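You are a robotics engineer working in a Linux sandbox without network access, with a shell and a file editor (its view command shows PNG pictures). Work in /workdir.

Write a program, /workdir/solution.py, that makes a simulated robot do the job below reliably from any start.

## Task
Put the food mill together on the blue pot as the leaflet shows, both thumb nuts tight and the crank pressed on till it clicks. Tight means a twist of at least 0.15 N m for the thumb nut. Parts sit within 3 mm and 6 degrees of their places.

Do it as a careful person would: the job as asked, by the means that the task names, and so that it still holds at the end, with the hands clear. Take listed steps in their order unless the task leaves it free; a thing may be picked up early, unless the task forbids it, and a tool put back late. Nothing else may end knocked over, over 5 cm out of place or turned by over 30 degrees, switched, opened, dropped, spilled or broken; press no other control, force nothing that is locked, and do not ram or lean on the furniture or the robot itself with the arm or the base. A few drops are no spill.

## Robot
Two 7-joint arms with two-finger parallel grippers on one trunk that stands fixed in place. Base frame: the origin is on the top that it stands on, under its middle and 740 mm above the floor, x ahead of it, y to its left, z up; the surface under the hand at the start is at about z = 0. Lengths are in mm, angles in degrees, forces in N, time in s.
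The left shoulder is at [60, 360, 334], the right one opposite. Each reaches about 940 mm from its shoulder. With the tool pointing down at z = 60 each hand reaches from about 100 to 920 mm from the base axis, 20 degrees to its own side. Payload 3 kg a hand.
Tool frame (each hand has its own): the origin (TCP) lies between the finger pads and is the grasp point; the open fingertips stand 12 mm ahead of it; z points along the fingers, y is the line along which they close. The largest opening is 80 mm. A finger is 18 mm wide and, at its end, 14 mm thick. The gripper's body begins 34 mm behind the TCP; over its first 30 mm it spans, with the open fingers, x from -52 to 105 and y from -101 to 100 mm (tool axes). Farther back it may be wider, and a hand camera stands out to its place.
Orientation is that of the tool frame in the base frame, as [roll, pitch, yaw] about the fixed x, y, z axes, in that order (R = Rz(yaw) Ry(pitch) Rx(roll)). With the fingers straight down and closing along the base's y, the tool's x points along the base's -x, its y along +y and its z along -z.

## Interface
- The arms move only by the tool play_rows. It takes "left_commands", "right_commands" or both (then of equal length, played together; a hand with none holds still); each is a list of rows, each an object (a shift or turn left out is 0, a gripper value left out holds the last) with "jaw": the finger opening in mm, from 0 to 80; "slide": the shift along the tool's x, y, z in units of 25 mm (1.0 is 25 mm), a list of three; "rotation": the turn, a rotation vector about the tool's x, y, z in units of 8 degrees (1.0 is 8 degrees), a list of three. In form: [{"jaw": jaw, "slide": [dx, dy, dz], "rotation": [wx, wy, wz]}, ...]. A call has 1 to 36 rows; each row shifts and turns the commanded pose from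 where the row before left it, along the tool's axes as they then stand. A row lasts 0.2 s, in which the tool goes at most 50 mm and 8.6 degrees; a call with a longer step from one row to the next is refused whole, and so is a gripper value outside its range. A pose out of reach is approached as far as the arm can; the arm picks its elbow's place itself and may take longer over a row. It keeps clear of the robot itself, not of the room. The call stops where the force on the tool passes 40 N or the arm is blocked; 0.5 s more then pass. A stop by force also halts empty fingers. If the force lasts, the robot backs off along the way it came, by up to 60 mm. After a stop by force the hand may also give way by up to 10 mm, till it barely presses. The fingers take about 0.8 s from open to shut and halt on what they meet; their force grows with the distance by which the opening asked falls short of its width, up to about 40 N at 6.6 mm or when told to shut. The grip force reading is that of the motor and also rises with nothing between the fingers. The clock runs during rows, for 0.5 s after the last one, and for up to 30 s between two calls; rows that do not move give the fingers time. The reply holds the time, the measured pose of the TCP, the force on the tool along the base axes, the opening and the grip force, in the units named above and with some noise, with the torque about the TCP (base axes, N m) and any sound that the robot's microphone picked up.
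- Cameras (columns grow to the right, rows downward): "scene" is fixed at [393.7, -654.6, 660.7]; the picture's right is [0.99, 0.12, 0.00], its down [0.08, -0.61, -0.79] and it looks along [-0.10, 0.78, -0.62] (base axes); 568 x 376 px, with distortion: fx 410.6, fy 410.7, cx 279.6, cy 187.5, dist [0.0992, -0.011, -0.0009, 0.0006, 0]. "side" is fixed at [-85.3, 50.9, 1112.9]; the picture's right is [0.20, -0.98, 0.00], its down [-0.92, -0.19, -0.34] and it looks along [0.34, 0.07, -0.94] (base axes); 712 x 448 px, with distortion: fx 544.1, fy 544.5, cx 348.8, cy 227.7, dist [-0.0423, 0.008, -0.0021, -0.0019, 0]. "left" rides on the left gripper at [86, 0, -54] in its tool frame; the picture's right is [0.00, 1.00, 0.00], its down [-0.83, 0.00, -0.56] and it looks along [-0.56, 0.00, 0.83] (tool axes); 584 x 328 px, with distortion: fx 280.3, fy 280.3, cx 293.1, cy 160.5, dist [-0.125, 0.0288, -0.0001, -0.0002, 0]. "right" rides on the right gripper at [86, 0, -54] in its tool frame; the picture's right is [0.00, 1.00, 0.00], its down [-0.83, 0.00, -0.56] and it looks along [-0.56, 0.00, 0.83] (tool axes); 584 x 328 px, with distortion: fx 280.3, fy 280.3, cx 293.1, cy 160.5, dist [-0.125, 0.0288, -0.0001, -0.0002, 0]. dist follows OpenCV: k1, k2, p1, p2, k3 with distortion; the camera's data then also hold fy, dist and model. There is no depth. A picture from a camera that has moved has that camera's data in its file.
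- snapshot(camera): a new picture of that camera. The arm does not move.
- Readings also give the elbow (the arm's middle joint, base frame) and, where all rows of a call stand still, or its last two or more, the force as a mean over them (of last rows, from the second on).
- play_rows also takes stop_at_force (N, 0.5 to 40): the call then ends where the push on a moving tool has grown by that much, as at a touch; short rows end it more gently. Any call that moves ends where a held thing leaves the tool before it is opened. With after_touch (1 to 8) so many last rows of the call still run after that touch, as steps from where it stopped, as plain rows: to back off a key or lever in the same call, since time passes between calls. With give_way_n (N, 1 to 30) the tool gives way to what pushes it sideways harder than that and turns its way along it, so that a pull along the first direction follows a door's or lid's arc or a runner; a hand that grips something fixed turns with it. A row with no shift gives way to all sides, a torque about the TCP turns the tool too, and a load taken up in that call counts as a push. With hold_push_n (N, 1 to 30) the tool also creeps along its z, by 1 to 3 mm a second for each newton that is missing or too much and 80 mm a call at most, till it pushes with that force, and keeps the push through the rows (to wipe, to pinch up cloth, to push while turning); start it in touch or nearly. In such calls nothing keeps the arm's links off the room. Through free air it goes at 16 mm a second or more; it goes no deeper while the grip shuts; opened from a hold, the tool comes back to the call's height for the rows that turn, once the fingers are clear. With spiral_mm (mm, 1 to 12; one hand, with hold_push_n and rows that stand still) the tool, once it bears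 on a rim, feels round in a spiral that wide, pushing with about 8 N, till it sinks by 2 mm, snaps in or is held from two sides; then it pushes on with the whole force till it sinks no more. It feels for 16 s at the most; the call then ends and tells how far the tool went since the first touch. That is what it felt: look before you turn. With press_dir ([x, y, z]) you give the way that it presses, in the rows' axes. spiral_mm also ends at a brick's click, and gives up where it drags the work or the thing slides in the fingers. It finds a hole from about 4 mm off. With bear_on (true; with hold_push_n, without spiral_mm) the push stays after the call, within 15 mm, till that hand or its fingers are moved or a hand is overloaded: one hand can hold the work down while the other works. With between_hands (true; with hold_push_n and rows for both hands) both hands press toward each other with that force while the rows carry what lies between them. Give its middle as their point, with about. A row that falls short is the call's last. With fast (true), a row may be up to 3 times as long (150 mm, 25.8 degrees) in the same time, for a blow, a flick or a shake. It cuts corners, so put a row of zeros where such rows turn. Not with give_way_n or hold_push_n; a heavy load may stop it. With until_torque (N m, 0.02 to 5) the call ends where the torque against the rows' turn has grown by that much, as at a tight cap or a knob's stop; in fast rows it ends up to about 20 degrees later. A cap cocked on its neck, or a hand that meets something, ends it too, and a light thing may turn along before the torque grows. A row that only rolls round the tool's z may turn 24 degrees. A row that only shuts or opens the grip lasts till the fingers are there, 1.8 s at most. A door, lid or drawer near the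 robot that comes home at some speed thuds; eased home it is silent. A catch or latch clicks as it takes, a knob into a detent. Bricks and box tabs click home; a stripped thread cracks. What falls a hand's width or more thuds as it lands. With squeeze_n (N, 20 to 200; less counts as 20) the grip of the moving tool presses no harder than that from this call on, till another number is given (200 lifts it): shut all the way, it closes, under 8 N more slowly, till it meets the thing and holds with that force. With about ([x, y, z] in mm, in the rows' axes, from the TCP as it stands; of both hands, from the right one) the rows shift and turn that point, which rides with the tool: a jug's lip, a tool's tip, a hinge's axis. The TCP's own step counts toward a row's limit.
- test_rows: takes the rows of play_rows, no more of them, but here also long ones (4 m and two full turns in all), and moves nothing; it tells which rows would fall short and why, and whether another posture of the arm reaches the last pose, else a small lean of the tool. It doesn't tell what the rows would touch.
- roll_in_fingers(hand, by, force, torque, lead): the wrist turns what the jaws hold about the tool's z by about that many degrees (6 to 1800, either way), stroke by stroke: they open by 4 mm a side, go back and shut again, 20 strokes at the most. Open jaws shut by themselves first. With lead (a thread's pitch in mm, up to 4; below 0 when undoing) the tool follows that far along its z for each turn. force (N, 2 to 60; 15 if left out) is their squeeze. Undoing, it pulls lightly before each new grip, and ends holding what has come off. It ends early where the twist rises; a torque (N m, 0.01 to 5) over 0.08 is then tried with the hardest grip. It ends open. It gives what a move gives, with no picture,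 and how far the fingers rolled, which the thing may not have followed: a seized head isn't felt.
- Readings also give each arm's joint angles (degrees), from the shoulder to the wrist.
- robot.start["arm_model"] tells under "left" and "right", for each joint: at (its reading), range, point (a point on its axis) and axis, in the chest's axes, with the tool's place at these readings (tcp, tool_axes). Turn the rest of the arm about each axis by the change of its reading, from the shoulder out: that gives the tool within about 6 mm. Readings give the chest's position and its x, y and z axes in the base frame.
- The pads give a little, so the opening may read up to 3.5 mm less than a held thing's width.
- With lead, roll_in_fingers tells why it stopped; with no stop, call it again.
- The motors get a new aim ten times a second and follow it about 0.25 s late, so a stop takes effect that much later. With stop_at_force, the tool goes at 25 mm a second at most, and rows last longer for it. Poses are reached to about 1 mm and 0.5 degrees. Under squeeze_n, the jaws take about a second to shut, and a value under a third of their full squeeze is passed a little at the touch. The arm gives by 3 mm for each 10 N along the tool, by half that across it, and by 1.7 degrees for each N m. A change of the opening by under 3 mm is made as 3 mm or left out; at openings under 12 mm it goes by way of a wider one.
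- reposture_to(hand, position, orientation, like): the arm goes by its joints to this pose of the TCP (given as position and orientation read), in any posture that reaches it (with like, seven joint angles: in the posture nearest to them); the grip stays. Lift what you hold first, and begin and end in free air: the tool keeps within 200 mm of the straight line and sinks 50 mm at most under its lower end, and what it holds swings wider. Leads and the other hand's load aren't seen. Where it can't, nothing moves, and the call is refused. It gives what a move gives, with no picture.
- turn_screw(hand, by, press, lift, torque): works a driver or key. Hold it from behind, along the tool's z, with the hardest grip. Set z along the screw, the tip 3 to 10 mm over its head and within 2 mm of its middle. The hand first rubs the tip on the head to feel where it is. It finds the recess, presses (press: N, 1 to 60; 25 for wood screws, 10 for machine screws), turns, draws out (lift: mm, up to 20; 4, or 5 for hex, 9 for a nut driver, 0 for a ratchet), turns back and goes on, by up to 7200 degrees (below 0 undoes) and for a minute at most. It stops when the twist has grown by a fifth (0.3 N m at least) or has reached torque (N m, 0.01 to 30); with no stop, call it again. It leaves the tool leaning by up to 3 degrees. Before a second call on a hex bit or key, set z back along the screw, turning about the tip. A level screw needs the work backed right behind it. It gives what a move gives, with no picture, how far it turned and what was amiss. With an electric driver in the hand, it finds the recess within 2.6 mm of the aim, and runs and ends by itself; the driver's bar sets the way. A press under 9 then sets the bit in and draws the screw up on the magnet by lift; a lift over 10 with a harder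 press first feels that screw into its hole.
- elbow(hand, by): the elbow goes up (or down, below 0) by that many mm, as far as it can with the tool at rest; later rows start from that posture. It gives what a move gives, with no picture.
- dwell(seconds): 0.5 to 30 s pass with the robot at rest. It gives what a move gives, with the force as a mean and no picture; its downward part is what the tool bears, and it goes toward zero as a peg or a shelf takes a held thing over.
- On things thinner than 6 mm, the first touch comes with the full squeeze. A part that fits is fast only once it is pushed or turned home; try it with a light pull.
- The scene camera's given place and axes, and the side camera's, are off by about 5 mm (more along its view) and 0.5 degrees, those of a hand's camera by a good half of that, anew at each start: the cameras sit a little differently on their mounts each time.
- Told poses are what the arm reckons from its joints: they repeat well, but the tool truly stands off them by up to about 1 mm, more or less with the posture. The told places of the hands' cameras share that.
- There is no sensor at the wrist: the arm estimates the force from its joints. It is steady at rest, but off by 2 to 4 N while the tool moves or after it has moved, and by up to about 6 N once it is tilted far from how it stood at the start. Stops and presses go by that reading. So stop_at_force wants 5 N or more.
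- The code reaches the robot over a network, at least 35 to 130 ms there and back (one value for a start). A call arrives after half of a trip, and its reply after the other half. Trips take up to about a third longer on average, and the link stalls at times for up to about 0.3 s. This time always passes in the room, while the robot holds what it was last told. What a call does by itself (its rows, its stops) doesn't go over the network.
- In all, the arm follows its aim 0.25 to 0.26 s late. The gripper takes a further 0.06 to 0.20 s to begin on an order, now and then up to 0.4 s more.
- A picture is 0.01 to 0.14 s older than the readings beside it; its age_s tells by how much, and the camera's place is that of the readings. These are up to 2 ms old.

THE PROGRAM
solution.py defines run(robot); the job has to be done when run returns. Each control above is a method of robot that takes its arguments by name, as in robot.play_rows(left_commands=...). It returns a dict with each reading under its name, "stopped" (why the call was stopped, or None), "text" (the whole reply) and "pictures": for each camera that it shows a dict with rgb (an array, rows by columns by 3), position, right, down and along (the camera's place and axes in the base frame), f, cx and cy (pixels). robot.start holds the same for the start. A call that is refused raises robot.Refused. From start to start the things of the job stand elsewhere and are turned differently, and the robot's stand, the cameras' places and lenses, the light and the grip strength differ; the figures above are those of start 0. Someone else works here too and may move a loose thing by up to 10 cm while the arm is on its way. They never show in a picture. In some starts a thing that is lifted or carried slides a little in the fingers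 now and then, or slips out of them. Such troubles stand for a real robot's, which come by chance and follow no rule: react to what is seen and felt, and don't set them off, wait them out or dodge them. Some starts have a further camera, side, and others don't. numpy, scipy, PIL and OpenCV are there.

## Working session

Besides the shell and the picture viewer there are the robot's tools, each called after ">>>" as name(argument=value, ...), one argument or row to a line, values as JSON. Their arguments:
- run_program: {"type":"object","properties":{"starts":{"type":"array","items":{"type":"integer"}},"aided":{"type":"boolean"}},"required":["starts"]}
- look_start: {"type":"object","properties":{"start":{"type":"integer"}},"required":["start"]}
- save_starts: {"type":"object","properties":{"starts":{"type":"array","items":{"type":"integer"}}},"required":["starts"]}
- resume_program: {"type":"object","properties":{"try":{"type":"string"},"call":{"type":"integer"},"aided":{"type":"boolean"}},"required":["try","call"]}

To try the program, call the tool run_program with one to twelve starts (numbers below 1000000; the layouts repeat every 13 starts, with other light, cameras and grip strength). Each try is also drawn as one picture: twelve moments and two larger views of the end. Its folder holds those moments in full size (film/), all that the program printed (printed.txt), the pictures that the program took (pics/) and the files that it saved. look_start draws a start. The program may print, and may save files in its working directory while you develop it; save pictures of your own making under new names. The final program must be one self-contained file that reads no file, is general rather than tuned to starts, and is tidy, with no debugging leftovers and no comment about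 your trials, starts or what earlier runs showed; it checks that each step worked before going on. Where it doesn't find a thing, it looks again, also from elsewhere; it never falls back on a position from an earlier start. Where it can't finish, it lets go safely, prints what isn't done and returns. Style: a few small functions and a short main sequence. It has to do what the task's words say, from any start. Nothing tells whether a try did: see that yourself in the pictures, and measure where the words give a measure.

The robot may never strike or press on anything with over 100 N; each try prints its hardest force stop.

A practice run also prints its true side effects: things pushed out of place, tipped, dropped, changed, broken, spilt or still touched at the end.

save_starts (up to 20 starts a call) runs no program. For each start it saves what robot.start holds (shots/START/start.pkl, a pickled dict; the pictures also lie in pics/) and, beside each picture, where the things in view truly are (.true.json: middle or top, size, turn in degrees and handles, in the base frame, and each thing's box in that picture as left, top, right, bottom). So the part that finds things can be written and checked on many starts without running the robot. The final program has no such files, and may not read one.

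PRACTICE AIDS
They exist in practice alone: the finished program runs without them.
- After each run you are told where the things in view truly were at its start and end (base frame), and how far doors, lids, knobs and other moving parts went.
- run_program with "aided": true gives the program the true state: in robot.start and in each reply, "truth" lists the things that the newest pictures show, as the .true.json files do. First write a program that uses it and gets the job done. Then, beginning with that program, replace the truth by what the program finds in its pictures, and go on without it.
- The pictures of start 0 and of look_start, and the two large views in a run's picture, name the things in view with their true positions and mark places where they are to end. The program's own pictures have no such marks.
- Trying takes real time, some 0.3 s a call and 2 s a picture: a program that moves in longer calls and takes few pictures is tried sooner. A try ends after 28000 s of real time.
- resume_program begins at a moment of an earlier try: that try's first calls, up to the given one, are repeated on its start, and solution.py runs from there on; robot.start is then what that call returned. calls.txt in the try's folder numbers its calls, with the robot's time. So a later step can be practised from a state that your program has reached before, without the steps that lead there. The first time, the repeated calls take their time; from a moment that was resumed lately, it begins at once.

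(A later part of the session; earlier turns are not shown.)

```bash
cd /workdir && cat src/g_plan.py src/h_job.py
```

```text
# ---------------------------------------------------------------- planning

Plan = namedtuple("Plan", "cost arm grip goal lift")
HOVER, STEEPEST = 195, 64


def crowding(obstacles, centres, radii, margin, ample=40):
    """How near groups of balls come to the obstacles; infinite within the margin of any."""
    room = obstacles.query(centres, distance_upper_bound=np.max(radii) + ample)[0] - radii
    hit = (room < margin) | (centres[..., 2] - radii < min(margin, 2))
    return np.where(hit.any(-1), np.inf, np.sqrt((ramp(room, ample, 0) ** 3).sum(-1)))


def effort(arm, tools, joints, body, obstacles, margin):
    """How awkward each tool pose is, with `body` as the balls that ride with the tool."""
    strain, links = arm.posture(joints, tools, margin)
    cost, fine = 8 * strain + 6 * abs(tools[:, 2, 0]) - 2 * tools[:, 2, 0], np.isfinite(strain)
    hand = apply(tools[fine], body[:, :3])
    for points, ample, weight in (obstacles, 40, 1), (arm.keep_out, 24, 20):
        cost[fine] += weight * (crowding(points, links[fine], 56, 5, ample)
                                + crowding(points, hand, body[:, 3], margin, ample))
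    return cost


def ease(arm, stages, opening, obstacles):
    """The cost of coming from overhead through stages of tool poses, a column for each choice."""
    starts, joints = arm.overhead(stages[0])
    for tools in arm.sweep(starts, stages[0], 8):
        joints = arm.solve(joints, tools)
    costs, body = np.zeros(len(joints)), arm.hand_balls(opening)
    for tools in stages:
        joints, fine = arm.solve(arm.solve(joints, tools), tools), np.isfinite(costs)
        if fine.any():
            costs[fine] += effort(arm, tools[fine], joints[fine], body, obstacles, 2)
    for tried in arm.tried:
        distances, angles = gap(tried, stages[0])
        costs += 10 * len(stages) * ramp(distances / 80 + angles / 70, 1, 0)
    return costs / len(stages)


def exits(tool):
    """Poses clear of the work, straight up or back from a tool pose, and their costs."""
    return ([(raised(tool, way), way / 30) for way in (0, 50, 110, 180, 270)
             if way == 0 or tool[2, 3] + way < 500]
            + [(backed(tool, way), way / 30 + 8) for way in (80, 160) if tool[2, 3] < 250])


def route(arm, end, obstacles, most_strain=10):
    """Three legs (up, across, down) that bring the tool and its load to a pose."""
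    body, options = arm.hand_balls(arm.opening), []
    if arm.load:
        points = apply(arm.load.local, thinned(arm.load.shape.points, 10))
        body = np.vstack([body, np.c_[points, np.full(len(points), 4)]])
    for (a, up), (b, down) in itertools.product(exits(arm.pose), exits(end)):
        across = arm.sweep(a, b)
        cost = up + down + crowding(obstacles, apply(across, body[:, :3]), body[:, 3], 8).sum()
        legs = [line(arm.pose, a, 30)] * (up > 0) + [across] + [line(b, end, 30)] * (down > 0)
        options += [(cost, legs)] * int(np.isfinite(cost))
    for _, legs in sorted(options, key=lambda option: option[0]):
        tools, joints = np.concatenate(legs), [arm.joints[None]]
        for tool in tools:
            joints.append(arm.solve(joints[-1], tool[None]))
        joints = np.vstack(joints[1:])
        cost = effort(arm, tools, joints, body, obstacles, 1).sum()
        if np.isfinite(cost) and arm.posture(joints, tools)[0].max() < most_strain:
            return legs
    return None


def grip_poses(part, pose):
    """All ways to hold a part that lies so, as tool poses in its frame, and their costs."""
    tools, costs = [], []
    for cost, frames in part.grips.items():
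        poses = pose @ frames @ frame(pitch=np.arange(-180, 180, 7.5)[:, None]) @ DOWN
        slant = np.minimum(abs(poses[..., 2, 1]), abs(poses[..., 2, 1] - frames[:, 2, 1]))
        poses = poses[(slant < 0.2) & (poses[..., 2, 2] < -0.45)]
        lowest = poses[:, 2, 3] - abs(poses[:, 2, :3]) @ (9, part.width / 2 + 26, 12)
        short = np.maximum(2.5 - lowest, 0) / -poses[:, 2, 2]
        tools.append(inverse(pose) @ backed(poses, short)[short < 10])
        costs.append(short[short < 10] / 3 + cost)
    return np.concatenate(tools), np.concatenate(costs)


def grips_for(scene, arm, part):
    """The grips by which an arm can take a part, and their costs."""
    if isinstance(part.carrier, Arm):
        return inverse(part.local)[None], np.array([0 if part.carrier is arm else np.inf])
    grips, costs = grip_poses(part, part.pose)
    stages = backed(part.pose @ grips, [[90], [50], [20], [0]])
    costs += ease(arm, stages, part.width + 24, scene.obstacles())
    fine = np.isfinite(costs)
    hand = apply(stages[:, fine], HAND_BALLS[:, :3])
    costs[fine] += 10 * crowding(scene.obstacles(part), hand, HAND_BALLS[:, 3], 2, 14).max(0)
    return grips, costs


def easiest_grip(scene, part):
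    """The cost of taking a part, 99 if no arm can."""
    return min(grips_for(scene, arm, part)[1].min(initial=99) for arm in scene.arms)


def plan(scene, part, goals, goal_costs, heights, steepest):
    """The best arm, grip and goal to take a part and lower it through heights over the goal.

    The plan's cost is what it takes beyond the easiest grip on the part. Its lift is the
    height over the goal at which to let go, so that the hand keeps off the table.
    """
    best, obstacles = Plan(np.inf, None, None, None, None), scene.obstacles(part)
    choices = [grips_for(scene, arm, part) for arm in scene.arms]
    easiest = min(costs.min(initial=99) for _, costs in choices)
    for arm, (grips, costs) in zip(scene.arms, choices):
        hand, ends = arm.hand_balls(part.width + 16), goals[0] @ grips
        lifts = (3 + hand[:, 3] - apply(ends, hand[:, :3])[..., 2]).max(1, initial=0)
        tools = raised(goals @ grips[:, None], lifts[:, None])
        costs = (costs + lifts / 2 - easiest)[:, None] + goal_costs
        costs[(tilt(ends @ DOWN) > steepest) | (lifts > 15)] = np.inf
        order = np.argsort(costs, axis=None)[:min(np.isfinite(costs).sum(), 4500)]
        for first in range(0, len(order), 300):
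            grip, goal = np.unravel_index(order[first:first + 300], costs.shape)
            if costs[grip[0], goal[0]] + 1 >= best.cost:
                break
            stages = raised(tools[grip, goal], np.array(heights)[:, None])
            spin = (arm.polar(stages[0]) - arm.polar(part.pose @ grips[grip]))[:, 3]
            sums = ease(arm, stages, part.width + 16, obstacles)
            sums += costs[grip, goal] + abs(spin) / 150
            grip, goal = grip[sums.argmin()], goal[sums.argmin()]
            if sums.min() < best.cost:
                best = Plan(sums.min(), arm, grips[grip], goal, lifts[grip])
    return best


def free_spots(scene, part):
    """Clear places on the table that suit both arms, and their costs."""
    radius = np.linalg.norm(part.shape.points, axis=1).max()
    inner = ndimage.distance_transform_edt(scene.table) * CELL > radius + 40
    spots = CORNER + CELL * 15 * np.argwhere(inner[::15, ::15])
    room = cKDTree(scene.points(part)[:, :2]).query(spots)[0] - radius
    costs = 6 * ramp(room, 130, 30) + 6 * ramp(np.linalg.norm(spots, axis=1), 350, 150)
    costs += np.linalg.norm(spots - part.pose[:2, 3], axis=1) / 200
    for arm in scene.arms:
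        costs += 10 * ramp(abs(np.linalg.norm(spots - arm.foot[:2], axis=1) - 540), 80, 280) ** 2
    best = [i for i in np.argsort(costs) if room[i] > 30][:20]
    return frame(*spots[best].T), costs[best]


def righting_costs(scene, part, poses):
    """For each pose of a lying part, the cost of taking it up so that it can be stood upright."""
    grips = grip_poses(part, poses[0])[0]
    grips = grips[(tilt(grips @ DOWN) < STEEPEST) & (grips[:, 2, 0] > 0)]
    if not len(grips):
        return np.full(len(poses), np.inf)
    stages = backed((poses[:, None] @ grips).reshape(-1, 4, 4), [[90], [0]])
    costs = [ease(arm, stages, part.width + 24, scene.obstacles(part)) for arm in scene.arms]
    return np.reshape(costs, (2, len(poses), -1)).min((0, 2))


def plan_shift(scene, part):
    """A plan to set a part down on a free spot, upright if that can be done, and that pose."""
    spots, spot_costs = free_spots(scene, part)
    turns = frame(yaw=np.arange(0, 360, 45))
    for rest in part.shape.rests:
        goals = (spots[:, None] @ turns @ rest).reshape(-1, 4, 4)
        costs = np.repeat(spot_costs, len(turns))
        if tilt(rest) > 1:
            costs += np.minimum(righting_costs(scene, part, goals), 40)
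        found = plan(scene, part, goals, costs, (50, 0), STEEPEST)
        if found.arm:
            return found, goals[found.goal]
    raise Setback(f"no arm can move the {part.name}")


def plan_seating(scene, part):
    seat, places = part.seat, part.places()
    heights = np.linspace(HOVER - places[0, 2, 3], seat.drop, 4)
    return plan(scene, part, places, np.zeros(len(places)), heights, 47)


def plan_stroke(scene, point, opening, longest):
    """The best arm and run of tool poses that point down at a place and turn clockwise."""
    runs = []
    for arm, lean in itertools.product(scene.arms, (0, 15, -15, 30, -30)):
        spins = bearing(point - arm.foot) - 45 * arm.side + np.arange(172, -180, -8)
        tools = raised(frame(*point, spins, lean) @ DOWN, abs(lean) / 10)
        gains = 20 - ease(arm, raised(tools, [[50], [0]]), opening, scene.obstacles())
        runs += [(gains[first:last].sum(), arm, tools[first:last])
                 for first, last in itertools.combinations(range(len(tools) + 1), 2)
                 if last - first <= longest]
    gain, arm, tools = max(runs, key=lambda run: run[0])
    if gain < 0:
        raise Setback("no arm can work there")
    return arm, tools


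# ---------------------------------------------------------------- handling

NUDGES = [(0, 0), (0, 0), *((r * np.cos(a), r * np.sin(a)) for r in (1.2, 2.4)
                            for a in np.radians([0, 180, 60, 240, 120, 300]))]


def rise(scene, arm):
    """Bring an arm up over everything on the table."""
    above, known = arm.overhead(arm.pose)[0], scene.leaflet.pose is not None
    if gap(arm.pose, above)[0] > 10 and not arm.stowed:
        for leg in known and route(arm, above, scene.obstacles(arm.load)) or arm.climb():
            arm.follow(leg, exactly=False)
        if arm.pose[2, 3] < 330:
            raise Setback(f"the {arm.name} arm can't rise")


def park(scene, arm):
    rise(scene, arm)
    arm.stow()


def travel(scene, arm, goal):
    """Go to a pose: with a load by a low way if there is an easy one, else from overhead."""
    arm.tried.append(goal)
    obstacles = scene.obstacles(arm.load)
    legs = arm.load and route(arm, goal, obstacles, 0.3)
    if not legs:
        rise(scene, arm)
        arm.swing(goal)
        legs = route(arm, goal, obstacles)
    if not legs:
        raise Setback(f"there is no free way for the {arm.name} hand")
    for leg in legs:
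        arm.follow(leg)


def approach(scene, arm, part, grip):
    """Bring the open hand near a part, looking at it on the way; returns the views."""
    arm.jaws(part.width + 24)
    travel(scene, arm, backed(part.pose @ grip, 90))
    views = [arm.look()]
    scene.track(part, views, ON_TABLE)
    arm.settle(backed(part.pose @ grip, 35))
    views.append(arm.look())
    scene.track(part, views[1:], ON_TABLE)
    scene.track(part, views, ON_TABLE)
    return views


def shut_on(arm, part):
    arm.jaws(0)
    if abs(arm.opening - part.widths).min() > 4:
        raise Setback(f"the fingers missed the {part.name}")


def grasp(arm, part, grip):
    tool = part.pose @ grip
    if arm.feel(tool, 3) and gap(arm.pose, tool)[0] > 3 and arm.feel(tool):
        raise Setback(f"the fingers met something beside the {part.name}")
    shut_on(arm, part)


def take(scene, arm, part, grip):
    views = approach(scene, arm, part, grip)
    if part in scene.nuts:
        scene.check_way_up(part, views)
    grasp(arm, part, grip)
    error = (inverse(arm.pose) @ part.pose @ grip)[:3, 3] * (1, 0, 1)
    part.put(arm.pose @ frame(*error) @ inverse(grip), arm)
    arm.load, arm.held = part, part.local
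    arm.move(backed(arm.pose, 45), 10)


def let_go(arm, part):
    if arm.load:
        part.put(part.pose)
    arm.jaws(part.width + 16)
    arm.move(arm.pose @ frame(*arm.pose[2, :3] * (45, 0, 45)), 10)


def shift(scene, part):
    """Set a part down on a free spot, from where it's easier to take."""
    (_, arm, grip, _, lift), goal = plan_shift(scene, part)
    if not arm.load:
        take(scene, arm, part, grip)
    travel(scene, arm, raised(goal, lift + 50) @ inverse(part.local))
    seen = scene.track_load(arm, arm.look())
    arm.feel(raised(goal, lift - 1) @ inverse(part.local))
    if seen and (part.pose - goal)[2, 3] > lift + 6:
        raise Setback(f"the {part.name} met something over the table")
    let_go(arm, part)
    part.put(goal)
    park(scene, arm)


def uncover(scene, part):
    """Move a part's loose neighbours aside for as long as no arm can take it."""
    for other in scene.loose_parts(part, 160):
        if easiest_grip(scene, part) < 99:
            return
        if easiest_grip(scene, other) < 99:
            shift(scene, other)


def clear_hands(scene):
    """Put down what the hands hold and take them away."""
    for arm in scene.arms:
        if arm.load:
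            shift(scene, arm.load)
        if not arm.stowed:
            arm.jaws(arm.opening + 12)
            park(scene, arm)


def abandon(arm):
    """Lower what a hand still holds till it rests on something, and let go of it."""
    with contextlib.suppress(Setback, arm.robot.Refused):
        if arm.load and arm.feel(raised(arm.pose, -arm.pose[2, 3]), 4):
            let_go(arm, arm.load)


# ---------------------------------------------------------------- the steps

def aim(part, turn, height):
    """Where a part should be, so high over its seat, to go onto its mate."""
    place, mate = part.places()[turn], part.seat.mate
    if mate:
        level = (place - mate.pose)[2, 3] + part.seat.mouth
        off = (mate.pose @ frame(z=level) - place)[:2, 3]
        place = frame(*off * (0.5 if part.shape is BAR else 1)) @ place
    return raised(place, height)


def sight(scene, arm, part, needed=False):
    """Look at a held part and at what it goes onto."""
    view, seat = arm.look(), part.seat
    if not scene.track_load(arm, view):
        raise Setback(f"the {part.name} has shifted in the fingers")
    scene.track(seat.base, [view], ON_POT if seat.base.seated else ON_TABLE, needed)
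    if seat.mate:
        scene.track(seat.mate, [view], IN_BOWL)


def insert(scene, arm, part, turn):
    """Lower a held part onto its seat, trying a little to the side where it catches."""
    seat, hover = part.seat, HOVER - part.places()[turn][2, 3]
    caught = min(seat.mouth / 2, 7)
    travel(scene, arm, aim(part, turn, hover) @ inverse(part.local))
    sight(scene, arm, part, needed=True)
    for nudge in NUDGES:
        arm.feel(aim(part, turn, seat.mouth + 7) @ inverse(part.local), 5, 8)
        sight(scene, arm, part)
        start, end = (frame(*nudge) @ aim(part, turn, height) @ inverse(part.local)
                      for height in (seat.mouth + 3, seat.drop - 1.5))
        arm.settle(start)
        arm.feel(end)
        if (arm.pose - end)[2, 3] < caught + 1.5:
            sight(scene, arm, part)
            off = part.pose - aim(part, turn, seat.drop)
            if np.hypot(*off[:2, 3]) < 4 and off[2, 3] < caught and tilt(part.pose) < 5:
                return
    raise Setback(f"the {part.name} won't go onto its seat")


def check_seat(scene, arm, part, turns):
    """Look whether a part sits on its seat at one of these turns, and not high or askew."""
    view, base = arm.look(), part.seat.base
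    for turn in turns:
        part.put(aim(part, turn, 0), base)
        scene.track(base, [view], ON_POT, False)
        place, others = aim(part, turn, 0), scene.bodies(part)
        pose, score = fit(part.shape, place, [view], others, IN_BOWL)
        askew = fit(part.shape, place, [view], others, ASKEW)[1]
        if score > max(0.5, askew - 0.13) and gap(pose, place)[0] < 4.5:
            return part.put(frame(*pose[:2, 3], place[2, 3], bearing(pose[:3, 0])), base)
    part.put(None)
    raise Setback(f"the {part.name} doesn't sit on its seat")


def inspect(scene, part):
    """Look from above whether a part that isn't on the table has got onto its seat."""
    arm, (tool,) = plan_stroke(scene, np.r_[part.places()[0][:2, 3], HOVER + 35], 80, 1)
    arm.jaws(80)
    travel(scene, arm, tool)
    check_seat(scene, arm, part, range(part.seat.turns))


def make_room(scene):
    """Move the parts that would be hard to get at with the bowl on the pot."""
    bowl = scene.bowl
    if any(thing.pose is None for thing in scene.things):
        raise Setback("not all things can be seen")
    for part in scene.loose_parts(scene.pot, 220):
        lying = bowl.pose
        bowl.put(bowl.places()[0])
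        hemmed_in = part is not bowl and easiest_grip(scene, part) > 7
        bowl.put(lying)
        if hemmed_in:
            uncover(scene, part)
            shift(scene, part)


def mount(scene, part):
    """Put a part onto its seat, first moving or turning it where no arm can do that at once."""
    if scene.pot.pose is None:
        raise Setback("the pot can't be seen")
    if part.pose is None:
        return inspect(scene, part)
    uncover(scene, part)
    for dearest in (9, 14, np.inf, np.inf):
        found = plan_seating(scene, part)
        if found.cost < dearest:
            _, arm, grip, turn, _ = found
            take(scene, arm, part, grip)
            insert(scene, arm, part, turn)
            let_go(arm, part)
            return check_seat(scene, arm, part, [turn])
        shift(scene, part)
    raise Setback(f"no arm can bring the {part.name} to its seat")


def turn_nut(arm, nut, degrees):
    """Grip a nut, turn it clockwise along its thread and let go; returns the twist that it took.

    That twist is the fall of the reading as the fingers open, which is free of its drift.
    It's 0 for a stroke that meets no resistance, after which the reading is unsteady.
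    """
    down = -arm.pose[2, :3]
    row = {"slide": (down * 4 / 360 / 25).tolist(), "rotation": (down * 4 / 8).tolist()}
    shut_on(arm, nut)
    resisted = arm.play([row] * int(degrees / 4), until_torque=0.2)
    if resisted:
        arm.play([row] * 2)
    twisting = arm.torque
    arm.jaws(36)
    return twisting - arm.torque if resisted else 0


def tighten(scene, nut):
    """Screw a nut down, stroke by stroke, till it's tight."""
    arm, stroke = plan_stroke(scene, nut.places()[0][:3, 3] + (0, 0, 9), 36, 28)
    middle, end = stroke[len(stroke) // 2], arm.polar(stroke[-1])[3]
    arm.jaws(36)
    travel(scene, arm, raised(middle, 50))
    scene.track(scene.bowl, [arm.look()], ON_POT)
    stroke[:, :2, 3] = nut.places()[0][:2, 3]
    arm.feel(middle, 4)
    excess = 0
    for _ in range(100):
        if arm.polar(arm.pose)[3] - end < 20:
            arm.follow(arm.sweep(arm.pose, stroke[0]))
        twisting = turn_nut(arm, nut, min(arm.polar(arm.pose)[3] - end, 48))
        excess = max(0, excess + twisting - 0.16)
        if excess > 0.1:
            break
    else:
        raise Setback("the thumb nut doesn't come tight")
    nut.put(raised(nut.places()[0], -6), scene.bowl)
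    arm.follow(arm.sweep(arm.pose, middle))
    arm.move(raised(middle, 50), 10)
    scene.track(scene.bowl, [arm.look()], ON_TABLE, False)


def centring(bowl):
    """The slide that brings the bowl to its place on the pot, and its size in mm."""
    place = min(bowl.places(), key=lambda place: gap(place, bowl.pose)[1])
    turn = wrap(bearing(place[:3, 0]) - bearing(bowl.pose[:3, 0]))
    slide = frame(*place[:2, 3], 0, turn) @ frame(*-bowl.pose[:2, 3])
    return slide, max(np.hypot(*(place - bowl.pose)[:2, 3]), abs(turn) / 1.7)


def centre_bowl(scene, allowed):
    """Slide the bowl back to its place on the pot if the work has walked it off."""
    bowl = scene.bowl
    if centring(bowl)[1] < allowed:
        return
    _, arm, grip, _, _ = plan(scene, bowl, bowl.pose[None], np.zeros(1), (45, 0), 47)
    for enough in (1.2, 1.3, 1.4, 1.6, 2, 2.5) if arm else ():
        scene.track_bowl_and_pot(approach(scene, arm, bowl, grip), 0.2)
        slide, size = centring(bowl)
        if size < enough:
            return
        grasp(arm, bowl, grip)
        goal = slide @ arm.pose
        if not arm.feel(goal, 1):
            arm.settle(goal)
        bowl.put(slide @ bowl.pose, scene.pot)
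        let_go(arm, bowl)
    raise Setback("the bowl can't be centred on the pot")


def press_crank(scene):
    """Press on the crank's hub with the shut fingers, harder each time, till it clicks."""
    arm, (tool,) = plan_stroke(scene, scene.crank.pose[:3, 3] + (0, 0, 40), 0, 1)
    if any(arm.clicked for arm in scene.arms):
        return
    travel(scene, arm, raised(tool, 50))
    scene.track(scene.bowl, [arm.look()], ON_POT)
    arm.jaws(0)
    tool[:2, 3] = scene.crank.pose[:2, 3] - 12 * tool[:2, 2]
    for force in (15, 25, 35, 40):
        arm.settle(tool)
        arm.feel(raised(tool, -16 - 0.8 * force), 1.5, force)
        arm.move(raised(tool, 10), 10)
        if arm.clicked:
            return scene.track(scene.bowl, [arm.look()], ON_POT, False)
    raise Setback("the crank doesn't click")


def attempt(scene, step, *arguments):
    """Do a step, starting afresh after each setback; returns whether it was done."""
    for arm in scene.arms:
        arm.tried.clear()
    unsure = not scene.surveys
    for _ in range(12):
        try:
            clear_hands(scene)
            if unsure:
                scene.survey()
            step(scene, *arguments)
            return True
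        except (Setback, scene.arms[0].robot.Refused) as setback:
            print("Setback:", setback)
            unsure = not isinstance(setback, Rethink)
    return False


def run(robot):
    scene = Scene(robot)
    steps = [("make room round the pot", make_room)]
    steps += [(f"put on the {part.name}", mount, part)
              for part in (scene.bowl, scene.disc, scene.paddle, scene.spacer, scene.bar)]
    for nut in scene.nuts:
        steps += [("put on a thumb nut", mount, nut), ("tighten it", tighten, nut)]
    steps += [("centre the bowl", centre_bowl, 0), ("put on the crank", mount, scene.crank),
              ("press it home", press_crank), ("check that the bowl is centred", centre_bowl, 2)]
    while steps and attempt(scene, *steps[0][1:]):
        steps.pop(0)
    if not attempt(scene, clear_hands):
        for arm in scene.arms:
            abandon(arm)
    print("Not done: " + ", ".join(step[0] for step in steps) if steps else "The mill is together.")
```

```bash
cd /workdir && cat src/a_geometry.py src/b_shapes.py src/c_vision.py
```

```text
"""Assembles the food mill on the blue pot, as the leaflet shows.

Every part has a small 3-D model. The hand cameras find the parts by fitting
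these models to their pictures, a planner picks an arm and a grip that reach both
the part and its place, and each step is checked by touch and by sight.
Lengths are in mm, angles in degrees, poses are 4 x 4 matrices in the base frame.
"""
import contextlib
import itertools
from collections import namedtuple

import cv2
import numpy as np
from scipy import ndimage
from scipy.spatial import cKDTree
from scipy.spatial.transform import Rotation


class Setback(Exception):
    """A move didn't work out; the step can be tried again after a new look."""


class Rethink(Setback):
    """A close look has changed what is known; the step can be planned anew at once."""


# ---------------------------------------------------------------- poses

DOWN = np.diag([-1.0, 1.0, -1.0, 1.0])


def posed(shifts, rotations):
    poses = np.tile(np.eye(4), (*shifts.shape[:-1], 1, 1))
    poses[..., :3, :3] = rotations.as_matrix().reshape(*shifts.shape, 3)
    poses[..., :3, 3] = shifts
    return poses


def frame(x=0.0, y=0.0, z=0.0, yaw=0.0, pitch=0.0, roll=0.0):
    values = np.stack(np.broadcast_arrays(x, y, z, yaw, pitch, roll), -1)
    return posed(values[..., :3], Rotation.from_euler("ZYX", values.reshape(-1, 6)[:, 3:], True))


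def twist(vectors):
    """Poses from shifts and rotation vectors, six numbers each."""
    return posed(vectors[..., :3], Rotation.from_rotvec(vectors.reshape(-1, 6)[:, 3:], True))


def untwist(poses):
    turns = Rotation.from_matrix(poses.reshape(-1, 4, 4)[:, :3, :3]).as_rotvec(True)
    return np.concatenate([poses[..., :3, 3], turns.reshape(*poses.shape[:-2], 3)], -1)


def inverse(pose):
    return np.linalg.inv(pose)


def apply(pose, points):
    return points @ pose[..., :3, :3].swapaxes(-1, -2) + pose[..., None, :3, 3]


def unit(vectors):
    return vectors / (np.linalg.norm(vectors, axis=-1, keepdims=True) + 1e-12)


def raised(poses, height):
    return frame(z=height) @ poses


def backed(tools, distance):
    return tools @ frame(z=np.negative(distance))


def gap(a, b):
    """Distance and angle between poses."""
    step = untwist(inverse(a) @ b)
    return np.linalg.norm(step[..., :3], axis=-1), np.linalg.norm(step[..., 3:], axis=-1)


def ramp(values, low, high):
    return np.clip((values - low) / (high - low), 0, 1)


def wrap(angle):
    return (angle + 180) % 360 - 180


def bearing(vector):
    return np.degrees(np.arctan2(vector[..., 1], vector[..., 0]))


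def tilt(pose):
    return np.degrees(np.arccos(np.clip(pose[..., 2, 2], -1, 1)))


def levelled(pose, rests):
    """The pose as it would be on the nearest of the rests."""
    rest = min(rests, key=lambda rest: np.linalg.norm((rest - pose)[2] * (20, 20, 20, 1)))
    return frame(*pose[:2, 3], 0, bearing(pose[:3, :3] @ rest[0, :3])) @ rest


def line(start, end, step, turn=7.0):
    """Poses from start (left out) to end, at most step mm and turn degrees apart."""
    count = int(max(np.divide(gap(start, end), (step, turn)))) + 1
    return start @ twist(np.linspace(0, untwist(inverse(start) @ end), count + 1)[1:])


# ---------------------------------------------------------------- shapes

def skin(grid):
    """The quads between neighbouring points of a grid."""
    corners = grid[:-1, :-1], grid[1:, :-1], grid[1:, 1:], grid[:-1, 1:]
    return np.stack(corners, 2).reshape(-1, 4, 3)


def lathe(*profile, x=0.0, y=0.0):
    """A round solid from its outline: (radius, height) points, anticlockwise."""
    r, z = np.array(profile + profile[:1], float).T
    turn = np.linspace(0, 2 * np.pi, 73 if r.max() > 40 else 33)[:, None]
    return skin(np.stack([x + r * np.cos(turn), y + r * np.sin(turn), z + 0 * turn], -1))


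def rod(radius, low, high, x=0.0, y=0.0):
    return lathe((0, low), (radius, low), (radius, high), (0, high), x=x, y=y)


def tube(start, end, radius):
    way = np.subtract(end, start)
    lying = frame(*start, bearing(way), np.degrees(np.arccos(unit(way)[2])))
    return apply(lying, rod(radius, 0, np.linalg.norm(way)))


def slab(top, under):
    """A solid from its top face, anticlockwise, and the way to its under face."""
    top = np.array(top, float)
    walls = skin(np.stack([top + under, top], 1)[[0, 1, 2, 3, 0]])
    return np.concatenate([walls, [top, (top + under)[::-1]]])


def box(x0, x1, y0, y1, z0, z1):
    return slab([(x0, y0, z1), (x1, y0, z1), (x1, y1, z1), (x0, y1, z1)], (0, 0, z0 - z1))


def around(count, *solids):
    """The solids, repeated evenly round the z axis."""
    return [apply(frame(yaw=360 * i / count), s) for i in range(count) for s in solids]


def thinned(points, spacing):
    return points[np.unique(points // spacing, axis=0, return_index=True)[1]]


def scatter(solid, spacing):
    """Points spread over the faces of a solid."""
    points = []
    for a, b, c, d in solid:
        counts = np.linalg.norm([b - a, d - a], axis=1) * 1.5 // spacing + 2
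        s, t = np.mgrid[0:1:counts[0] * 1j, 0:1:counts[1] * 1j].reshape(2, -1, 1)
        points.append((a + s * (b - a)) * (1 - t) + (d + s * (c - d)) * t)
    return thinned(np.concatenate(points), spacing)


def sample(clouds):
    """About 90 points, the same number from each cloud."""
    chance = np.random.default_rng(0)
    return np.concatenate([chance.choice(cloud, 90 // len(clouds)) for cloud in clouds])


class Shape:
    """A rigid body: faces, the edges that a camera may see, and points on its surface.

    The first `painted` solids have the colour that gives the body away. It looks the
    same after 1 / `symmetry` of a turn, and rests on the table at the (pitch, roll)
    pairs in `rests`, the upright one first.
    """

    def __init__(self, solids, colour="any", painted=1, symmetry=360, rests=((0, 0),)):
        self.solids, self.colour, self.symmetry = solids, colour, symmetry
        faces = np.concatenate(solids)
        normals = unit(np.cross(faces[:, 2] - faces[:, 0], faces[:, 3] - faces[:, 1]))
        real = np.linalg.norm(normals, axis=1) > 0.5
        self.faces, self.normals = faces[real], normals[real]
        clouds = [scatter(solid, 4) for solid in solids]
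        self.points = np.concatenate(clouds)
        self.samples, self.painted = sample(clouds), sample(clouds[:painted])
        turned = [frame(pitch=pitch, roll=roll) for pitch, roll in rests]
        self.rests = [raised(t, -apply(t, faces)[..., 2].min()) for t in turned]
        self.trace_edges()

    def trace_edges(self):
        """Cut the edges into short pieces, each with the normals of its two faces."""
        starts, ends = self.faces.reshape(-1, 3), np.roll(self.faces, -1, 1).reshape(-1, 3)
        twin = cKDTree(np.c_[starts, ends]).query(np.c_[ends, starts])[1]
        counts = np.ceil(np.linalg.norm(ends - starts, axis=1) / 4 - 1e-6).astype(int)
        counts[twin <= np.arange(len(twin))] = 0
        edge = np.repeat(np.arange(len(counts)), counts)
        self.pieces = (ends - starts)[edge] / counts[edge, None]
        order = np.arange(len(edge)) - (np.cumsum(counts) - counts)[edge]
        self.middles = starts[edge] + self.pieces * (order[:, None] + 0.5)
        self.sides = self.normals[edge // 4], self.normals[twin[edge] // 4]
        self.sharp = (self.sides[0] * self.sides[1]).sum(1) < 0.75


def finger(gap):
    """The pad, tip and shank of the finger that stands `gap` mm from the hand's middle."""
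    shank = [(9.7, 21.7, -30), (9.7, 30.8, -30), (9.7, 14.8, -5.52), (9.7, 8, -5.52)]
    solids = (box(-8.6, 8.6, 0, 9.34, -5.5, 9.7), box(-8.6, 8.6, 9.36, 14.4, -5.5, 9.7),
              slab(shank, (-19.4, 0, 0)))
    return [solid + (0, gap, 0) for solid in solids]


BEAD = [(80.9 + 2.3 * np.cos(a), 87.7 + 2.3 * np.sin(a)) for a in np.radians(range(-54, 235, 36))]
POT = Shape([lathe((0, 0), (77, 0), (80.6, 1.6), (82.2, 5.5), *BEAD, (78.8, 5.7), (0, 5.7)),
             *around(2, tube((-21.6, 109.8, 69), (21.6, 109.8, 69), 3.8),
                     *(tube((26 * s, 77, 66), (21.6 * s, 109.8, 69), 3.8) for s in (1, -1)))],
            "blue", symmetry=2)
BOWL = Shape([*around(2, box(-9.5, 9.5, 95, 132.5, 58, 69)),
              lathe((43, 0), (53, 0), (53, 4), (86, 73), (88.4, 73), (88.4, 75), (84.1, 75),
                    (48.8, 3), (43, 3)),
              *around(2, box(87, 110.3, -11.5, 11.5, 71, 75), rod(2.9, 75, 95, x=98)),
              *around(4, apply(frame(yaw=45), box(68, 94.2, -7.1, 7.1, 30, 34)))],
             "red", painted=2, symmetry=2)
DISC = Shape([lathe((3.1, 0), (48.4, 0), (48.4, 3), (8.6, 3), (8.6, 19), (4.5, 19), (3.1, 17))],
             "grey")
PADDLE = Shape([lathe((0, 5), (2.5, 5), (2.5, 16), (7, 16), (7, 50.5), (3.75, 50.5),
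                      (3.75, 92.5), (2.5, 92.5), (2.5, 104.5), (0, 104.5)),
                *around(3, slab([(10.8, -1.8, 2), (45.6, -6.4, 2), (41.3, 22.4, 20),
                                 (11.2, 4.2, 20)], (0, 1.7, -2)))],
               "grey", 4, symmetry=3, rests=((0, 0), (12, -110)))
SPACER = Shape([lathe((4.15, 0), (8.75, 0), (8.75, 16.5), (5.2, 16.5), (4.15, 15))], "grey",
               rests=((0, 0), (90, 0)))
BAR = Shape([box(-112, 112, -12, 12, 0, 8), rod(4.8, 8, 8.05),
             *around(2, rod(3.9, 8, 8.05, x=98))], symmetry=2)
BAR.rests.append(frame(z=14))
BARRED_BOWL = Shape([*BOWL.solids, *(solid + (0, 0, 75) for solid in BAR.solids)])
BAR_REST = Shape([box(-65, 65, -8, 8, 0, 6), *around(2, box(40, 50, -30, 30, 0, 14))])
NUT = Shape([lathe((3.6, 0), (7.7, 0), (7.7, 5), (12.7, 5), (12.7, 16), (3.6, 16))], "dark",
            rests=((0, 0), (90, 0), (180, 0)))
CRANK = Shape([lathe((0, 5), (7, 5), (11.1, 13), (11.1, 34), (7, 39), (0, 39), x=58.3),
               lathe((3.85, 0), (8.7, 0), (8.7, 17), (7, 19.3), (0, 19.3), (0, 2)),
               box(7, 68.3, -5.2, 5.2, 0.3, 5)], "red", symmetry=1,
              rests=((0, 0), (-2, 91), (-2, -91), (-19, 180)))
LEAFLET = Shape([slab([(-210, -96, 5), (210, -96, 5), (210, 56, 265), (-210, 56, 265)], (0, 1, -1)),
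                 box(-210, 210, -93, 96, 0, 2)], "grey", symmetry=1)
FINGER, OPEN_JAWS = Shape(finger(0)), Shape(around(2, *finger(40)))
STAND = Shape([rod(52, 0, 55), box(-100, 58, -30, 30, 55, 115), rod(20, 115, 700),
               *(solid + (60, y, 0) for y in (-360, 360) for solid in (
                   lathe((0, 0), (78, 0), (64, 140), (64, 400), (0, 400)),
                   box(-155, -10, -96, 96, 0, 20), box(-155, -10, -70, 70, 20, 100)))])


# ---------------------------------------------------------------- vision

FOCAL, CANVAS = 280.0, (720, 420)
LENS = np.array([[FOCAL, 0, CANVAS[0] / 2], [0, FOCAL, CANVAS[1] / 2], [0, 0, 1]])

# How far a thing may be off its expected pose: three shifts and three turns.
ON_TABLE, ON_POT = (3, 3, 1, 0.5, 0.5, 3), (2, 2, 1, 0.4, 0.4, 1.5)
IN_BOWL, ASKEW = (1, 1, 0.2, 0.3, 0.3, 4), (2, 2, 4, 3, 3, 4)
# A held thing may sit firm, or have slid, or have swung round the line between the pads.
IN_HAND = (0.7, 0.15, 0.7, 0.5, 2, 1), (2, 0.2, 3, 0.7, 5, 6), (10, 0.5, 12, 2.5, 15, 8)


def edge_keys(pixels, directions):
    """Pixels with their edges' directions, as points for a nearest-neighbour search."""
    double = 2 * np.arctan2(directions[..., 1], directions[..., 0])
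    return np.concatenate([pixels, 2.5 * np.stack([np.cos(double), np.sin(double)], -1)], -1)


class View:
    """A picture, freed of distortion, with its camera's pose and the edges in it."""

    def __init__(self, picture, pose, in_front=()):
        lens = np.array([[picture["f"], 0, picture["cx"]], [0, picture["fy"], picture["cy"]],
                         [0, 0, 1]])
        maps = cv2.initUndistortRectifyMap(lens, np.array(picture["dist"]), None, LENS, CANVAS,
                                           cv2.CV_32FC1)
        rgb = np.asarray(picture["rgb"], np.float32)
        self.rgb = cv2.remap(rgb, *maps, cv2.INTER_CUBIC, borderMode=cv2.BORDER_REPLICATE)
        inner = np.pad(np.ones(np.subtract(rgb.shape[:2], 4), np.uint8), 2)
        self.valid = cv2.remap(inner, *maps, cv2.INTER_NEAREST)
        self.pose, self.in_front = pose, list(in_front)
        self.edges = cKDTree(self.find_edges())

    def find_edges(self):
        smooth = cv2.GaussianBlur(np.sqrt(self.rgb.clip(0) + 40) * 200, (0, 0), 0.6)
        slopes = np.stack([cv2.Sobel(smooth, -1, 1, 0), cv2.Sobel(smooth, -1, 0, 1)])
        strength = np.sqrt((slopes ** 2).sum((0, 3)))
        steepest = (slopes ** 2).sum(0).argmax(-1)[None, ..., None]
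        across = unit(np.moveaxis(np.take_along_axis(slopes, steepest, 3)[..., 0], 0, -1))
        dx, dy = (across * strength[..., None]).astype(np.int16).transpose(2, 0, 1).copy()
        rows, columns = np.nonzero(cv2.Canny(dx, dy, 550, 900, L2gradient=True) & self.valid)
        pixels, across = np.c_[columns, rows], across[rows, columns]
        step = across / np.abs(across).max(1, keepdims=True)
        low, top, high = (ndimage.map_coordinates(strength, (pixels + k * step).T[::-1], order=1)
                          for k in (-1, 0, 1))
        peak = np.clip((high - low) / np.maximum(4 * top - 2 * low - 2 * high, 1), -0.6, 0.6)
        return edge_keys(pixels + peak[:, None] * step, across[:, ::-1] * (-1, 1))

    def project(self, points):
        local = apply(inverse(self.pose), points)
        return FOCAL * local[..., :2] / np.maximum(local[..., 2:], 1) + LENS[:2, 2]

    def shows(self, points):
        columns, rows = np.clip(self.project(points), 0, np.subtract(CANVAS, 1)).astype(int).T
        return self.valid[rows, columns] > 0

    def hidden(self, points, bodies):
        """Which of the points lie behind a face of the bodies, given as (shape, pose)."""
        hidden = np.zeros(len(points), bool)
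        for shape, pose in bodies:
            eye = apply(inverse(pose), self.pose[None, :3, 3])
            rays, faces = apply(inverse(pose), points) - eye, shape.faces - eye
            depth = (faces[:, 0] * shape.normals).sum(1)
            faces, normals, depth = faces[depth < 0], shape.normals[depth < 0], depth[depth < 0]
            ways, middles = unit(rays), unit(faces.mean(1))
            cones = np.einsum("fkc,fc->fk", unit(faces), middles).min(1)
            ray, face = np.nonzero(ways @ middles.T >= cones)
            walls = np.cross(faces, np.roll(faces, -1, 1))[face]
            within = (np.einsum("rkc,rc->rk", walls, ways[ray]) <= 1e-6).all(1)
            behind = ((rays - ways)[ray] * normals[face]).sum(1) < depth[face]
            hidden[ray[within & behind]] = True
        return hidden

    def outline(self, shape, pose, others):
        """The edge pieces of a shape that show here, in its own frame, and their weights."""
        sight = shape.middles - apply(inverse(pose), self.pose[None, :3, 3])
        first, second = ((sight * side).sum(1) < 0 for side in shape.sides)
        chosen = np.flatnonzero((first != second) | (first & shape.sharp))
        chosen = chosen[self.shows(apply(pose, shape.middles[chosen]))]
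        bodies = [(shape, pose), *others, *self.in_front]
        chosen = chosen[~self.hidden(apply(pose, shape.middles[chosen]), bodies)]
        middles, pieces = shape.middles[chosen], shape.pieces[chosen]
        lengths = np.linalg.norm(self.trace(pose, middles, pieces)[1], axis=1)
        return middles, pieces, lengths * np.where((first != second)[chosen], 1, 0.5)

    def trace(self, poses, middles, pieces):
        pixels = self.project(apply(poses, middles))
        return pixels, self.project(apply(poses, middles + pieces)) - pixels

    def support(self, poses, middles, pieces, weights, slack):
        """For each pose, how much of an outline lies on edges of the picture."""
        keys = edge_keys(*self.trace(poses, middles, pieces))
        misses = self.edges.query(keys, distance_upper_bound=3 * slack)[0]
        return np.exp(-0.5 * (misses / slack) ** 2) @ weights


def refine(shape, views, others, pivot, start, change, spread):
    """Pull a pose onto the pictures' edges; returns it with the share that agrees."""
    stiffness = np.diag(1 / np.square(spread))
    pose = pivot @ twist(change) @ start
    for i, slack in enumerate([4, 3, 3, 2, 2, 1.5, 1.5, 1, 1, 1, 1, 1]):
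        if i % 6 == 0:
            outlines = [view.outline(shape, pose, others) for view in views]
        matrix, pull = stiffness.copy(), -stiffness @ change
        for view, (middles, pieces, weights) in zip(views, outlines):
            pixels, along = view.trace(pose, middles, pieces)
            misses, nearest = view.edges.query(edge_keys(pixels, along))
            across = unit(along[:, ::-1] * (1, -1))
            errors = ((view.edges.data[nearest, :2] - pixels) * across).sum(1)
            depth = apply(inverse(view.pose) @ pose, middles)[:, 2:]
            push = np.c_[FOCAL * across, ((LENS[:2, 2] - pixels) * across).sum(1)] / depth
            push = push @ view.pose[:3, :3].T @ pivot[:3, :3]
            lever = apply(inverse(pivot) @ pose, middles) - change[:3]
            effect = np.c_[push, np.radians(np.cross(lever, push))]
            trust = 0.3 * weights * np.exp(-0.5 * (misses / slack) ** 2)
            matrix += effect.T * trust @ effect
            pull += effect.T * trust @ errors
        change = change + np.linalg.solve(matrix, pull)
        pose = pivot @ twist(change) @ start
    agreed = sum(v.support(pose, *outline, 1.5) for v, outline in zip(views, outlines))
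    doubt = 0.002 * np.sum((change / spread) ** 2)
    return pose, agreed / (sum(outline[2].sum() for outline in outlines) + 20) - doubt


def fit(shape, pose, views, others, spread, pivot=None):
    """The pose near the given one that best matches the pictures, and how well (0 to 1).

    `spread` is the likely error: three shifts and three turns, in the pivot's frame.
    """
    pivot = frame(*pose[:3, 3]) if pivot is None else pivot
    start = inverse(pivot) @ pose
    count = np.clip(15 * np.maximum(spread, 1).prod(), 400, 8000)
    changes = np.random.default_rng(0).normal(size=(int(count), 6)) * spread
    poses = pivot @ twist(changes) @ start
    ratings = np.zeros(len(poses))
    for view in views:
        outline = view.outline(shape, pose, others)
        stride = len(outline[0]) // 120 + 1
        ratings += stride * view.support(poses, *(a[::stride] for a in outline), 3)
    fits = [refine(shape, views, others, pivot, start, change, spread)
            for change in [np.zeros(6), *changes[np.argsort(-ratings)[:3]]]]
    return max(fits, key=lambda found: found[1])
```

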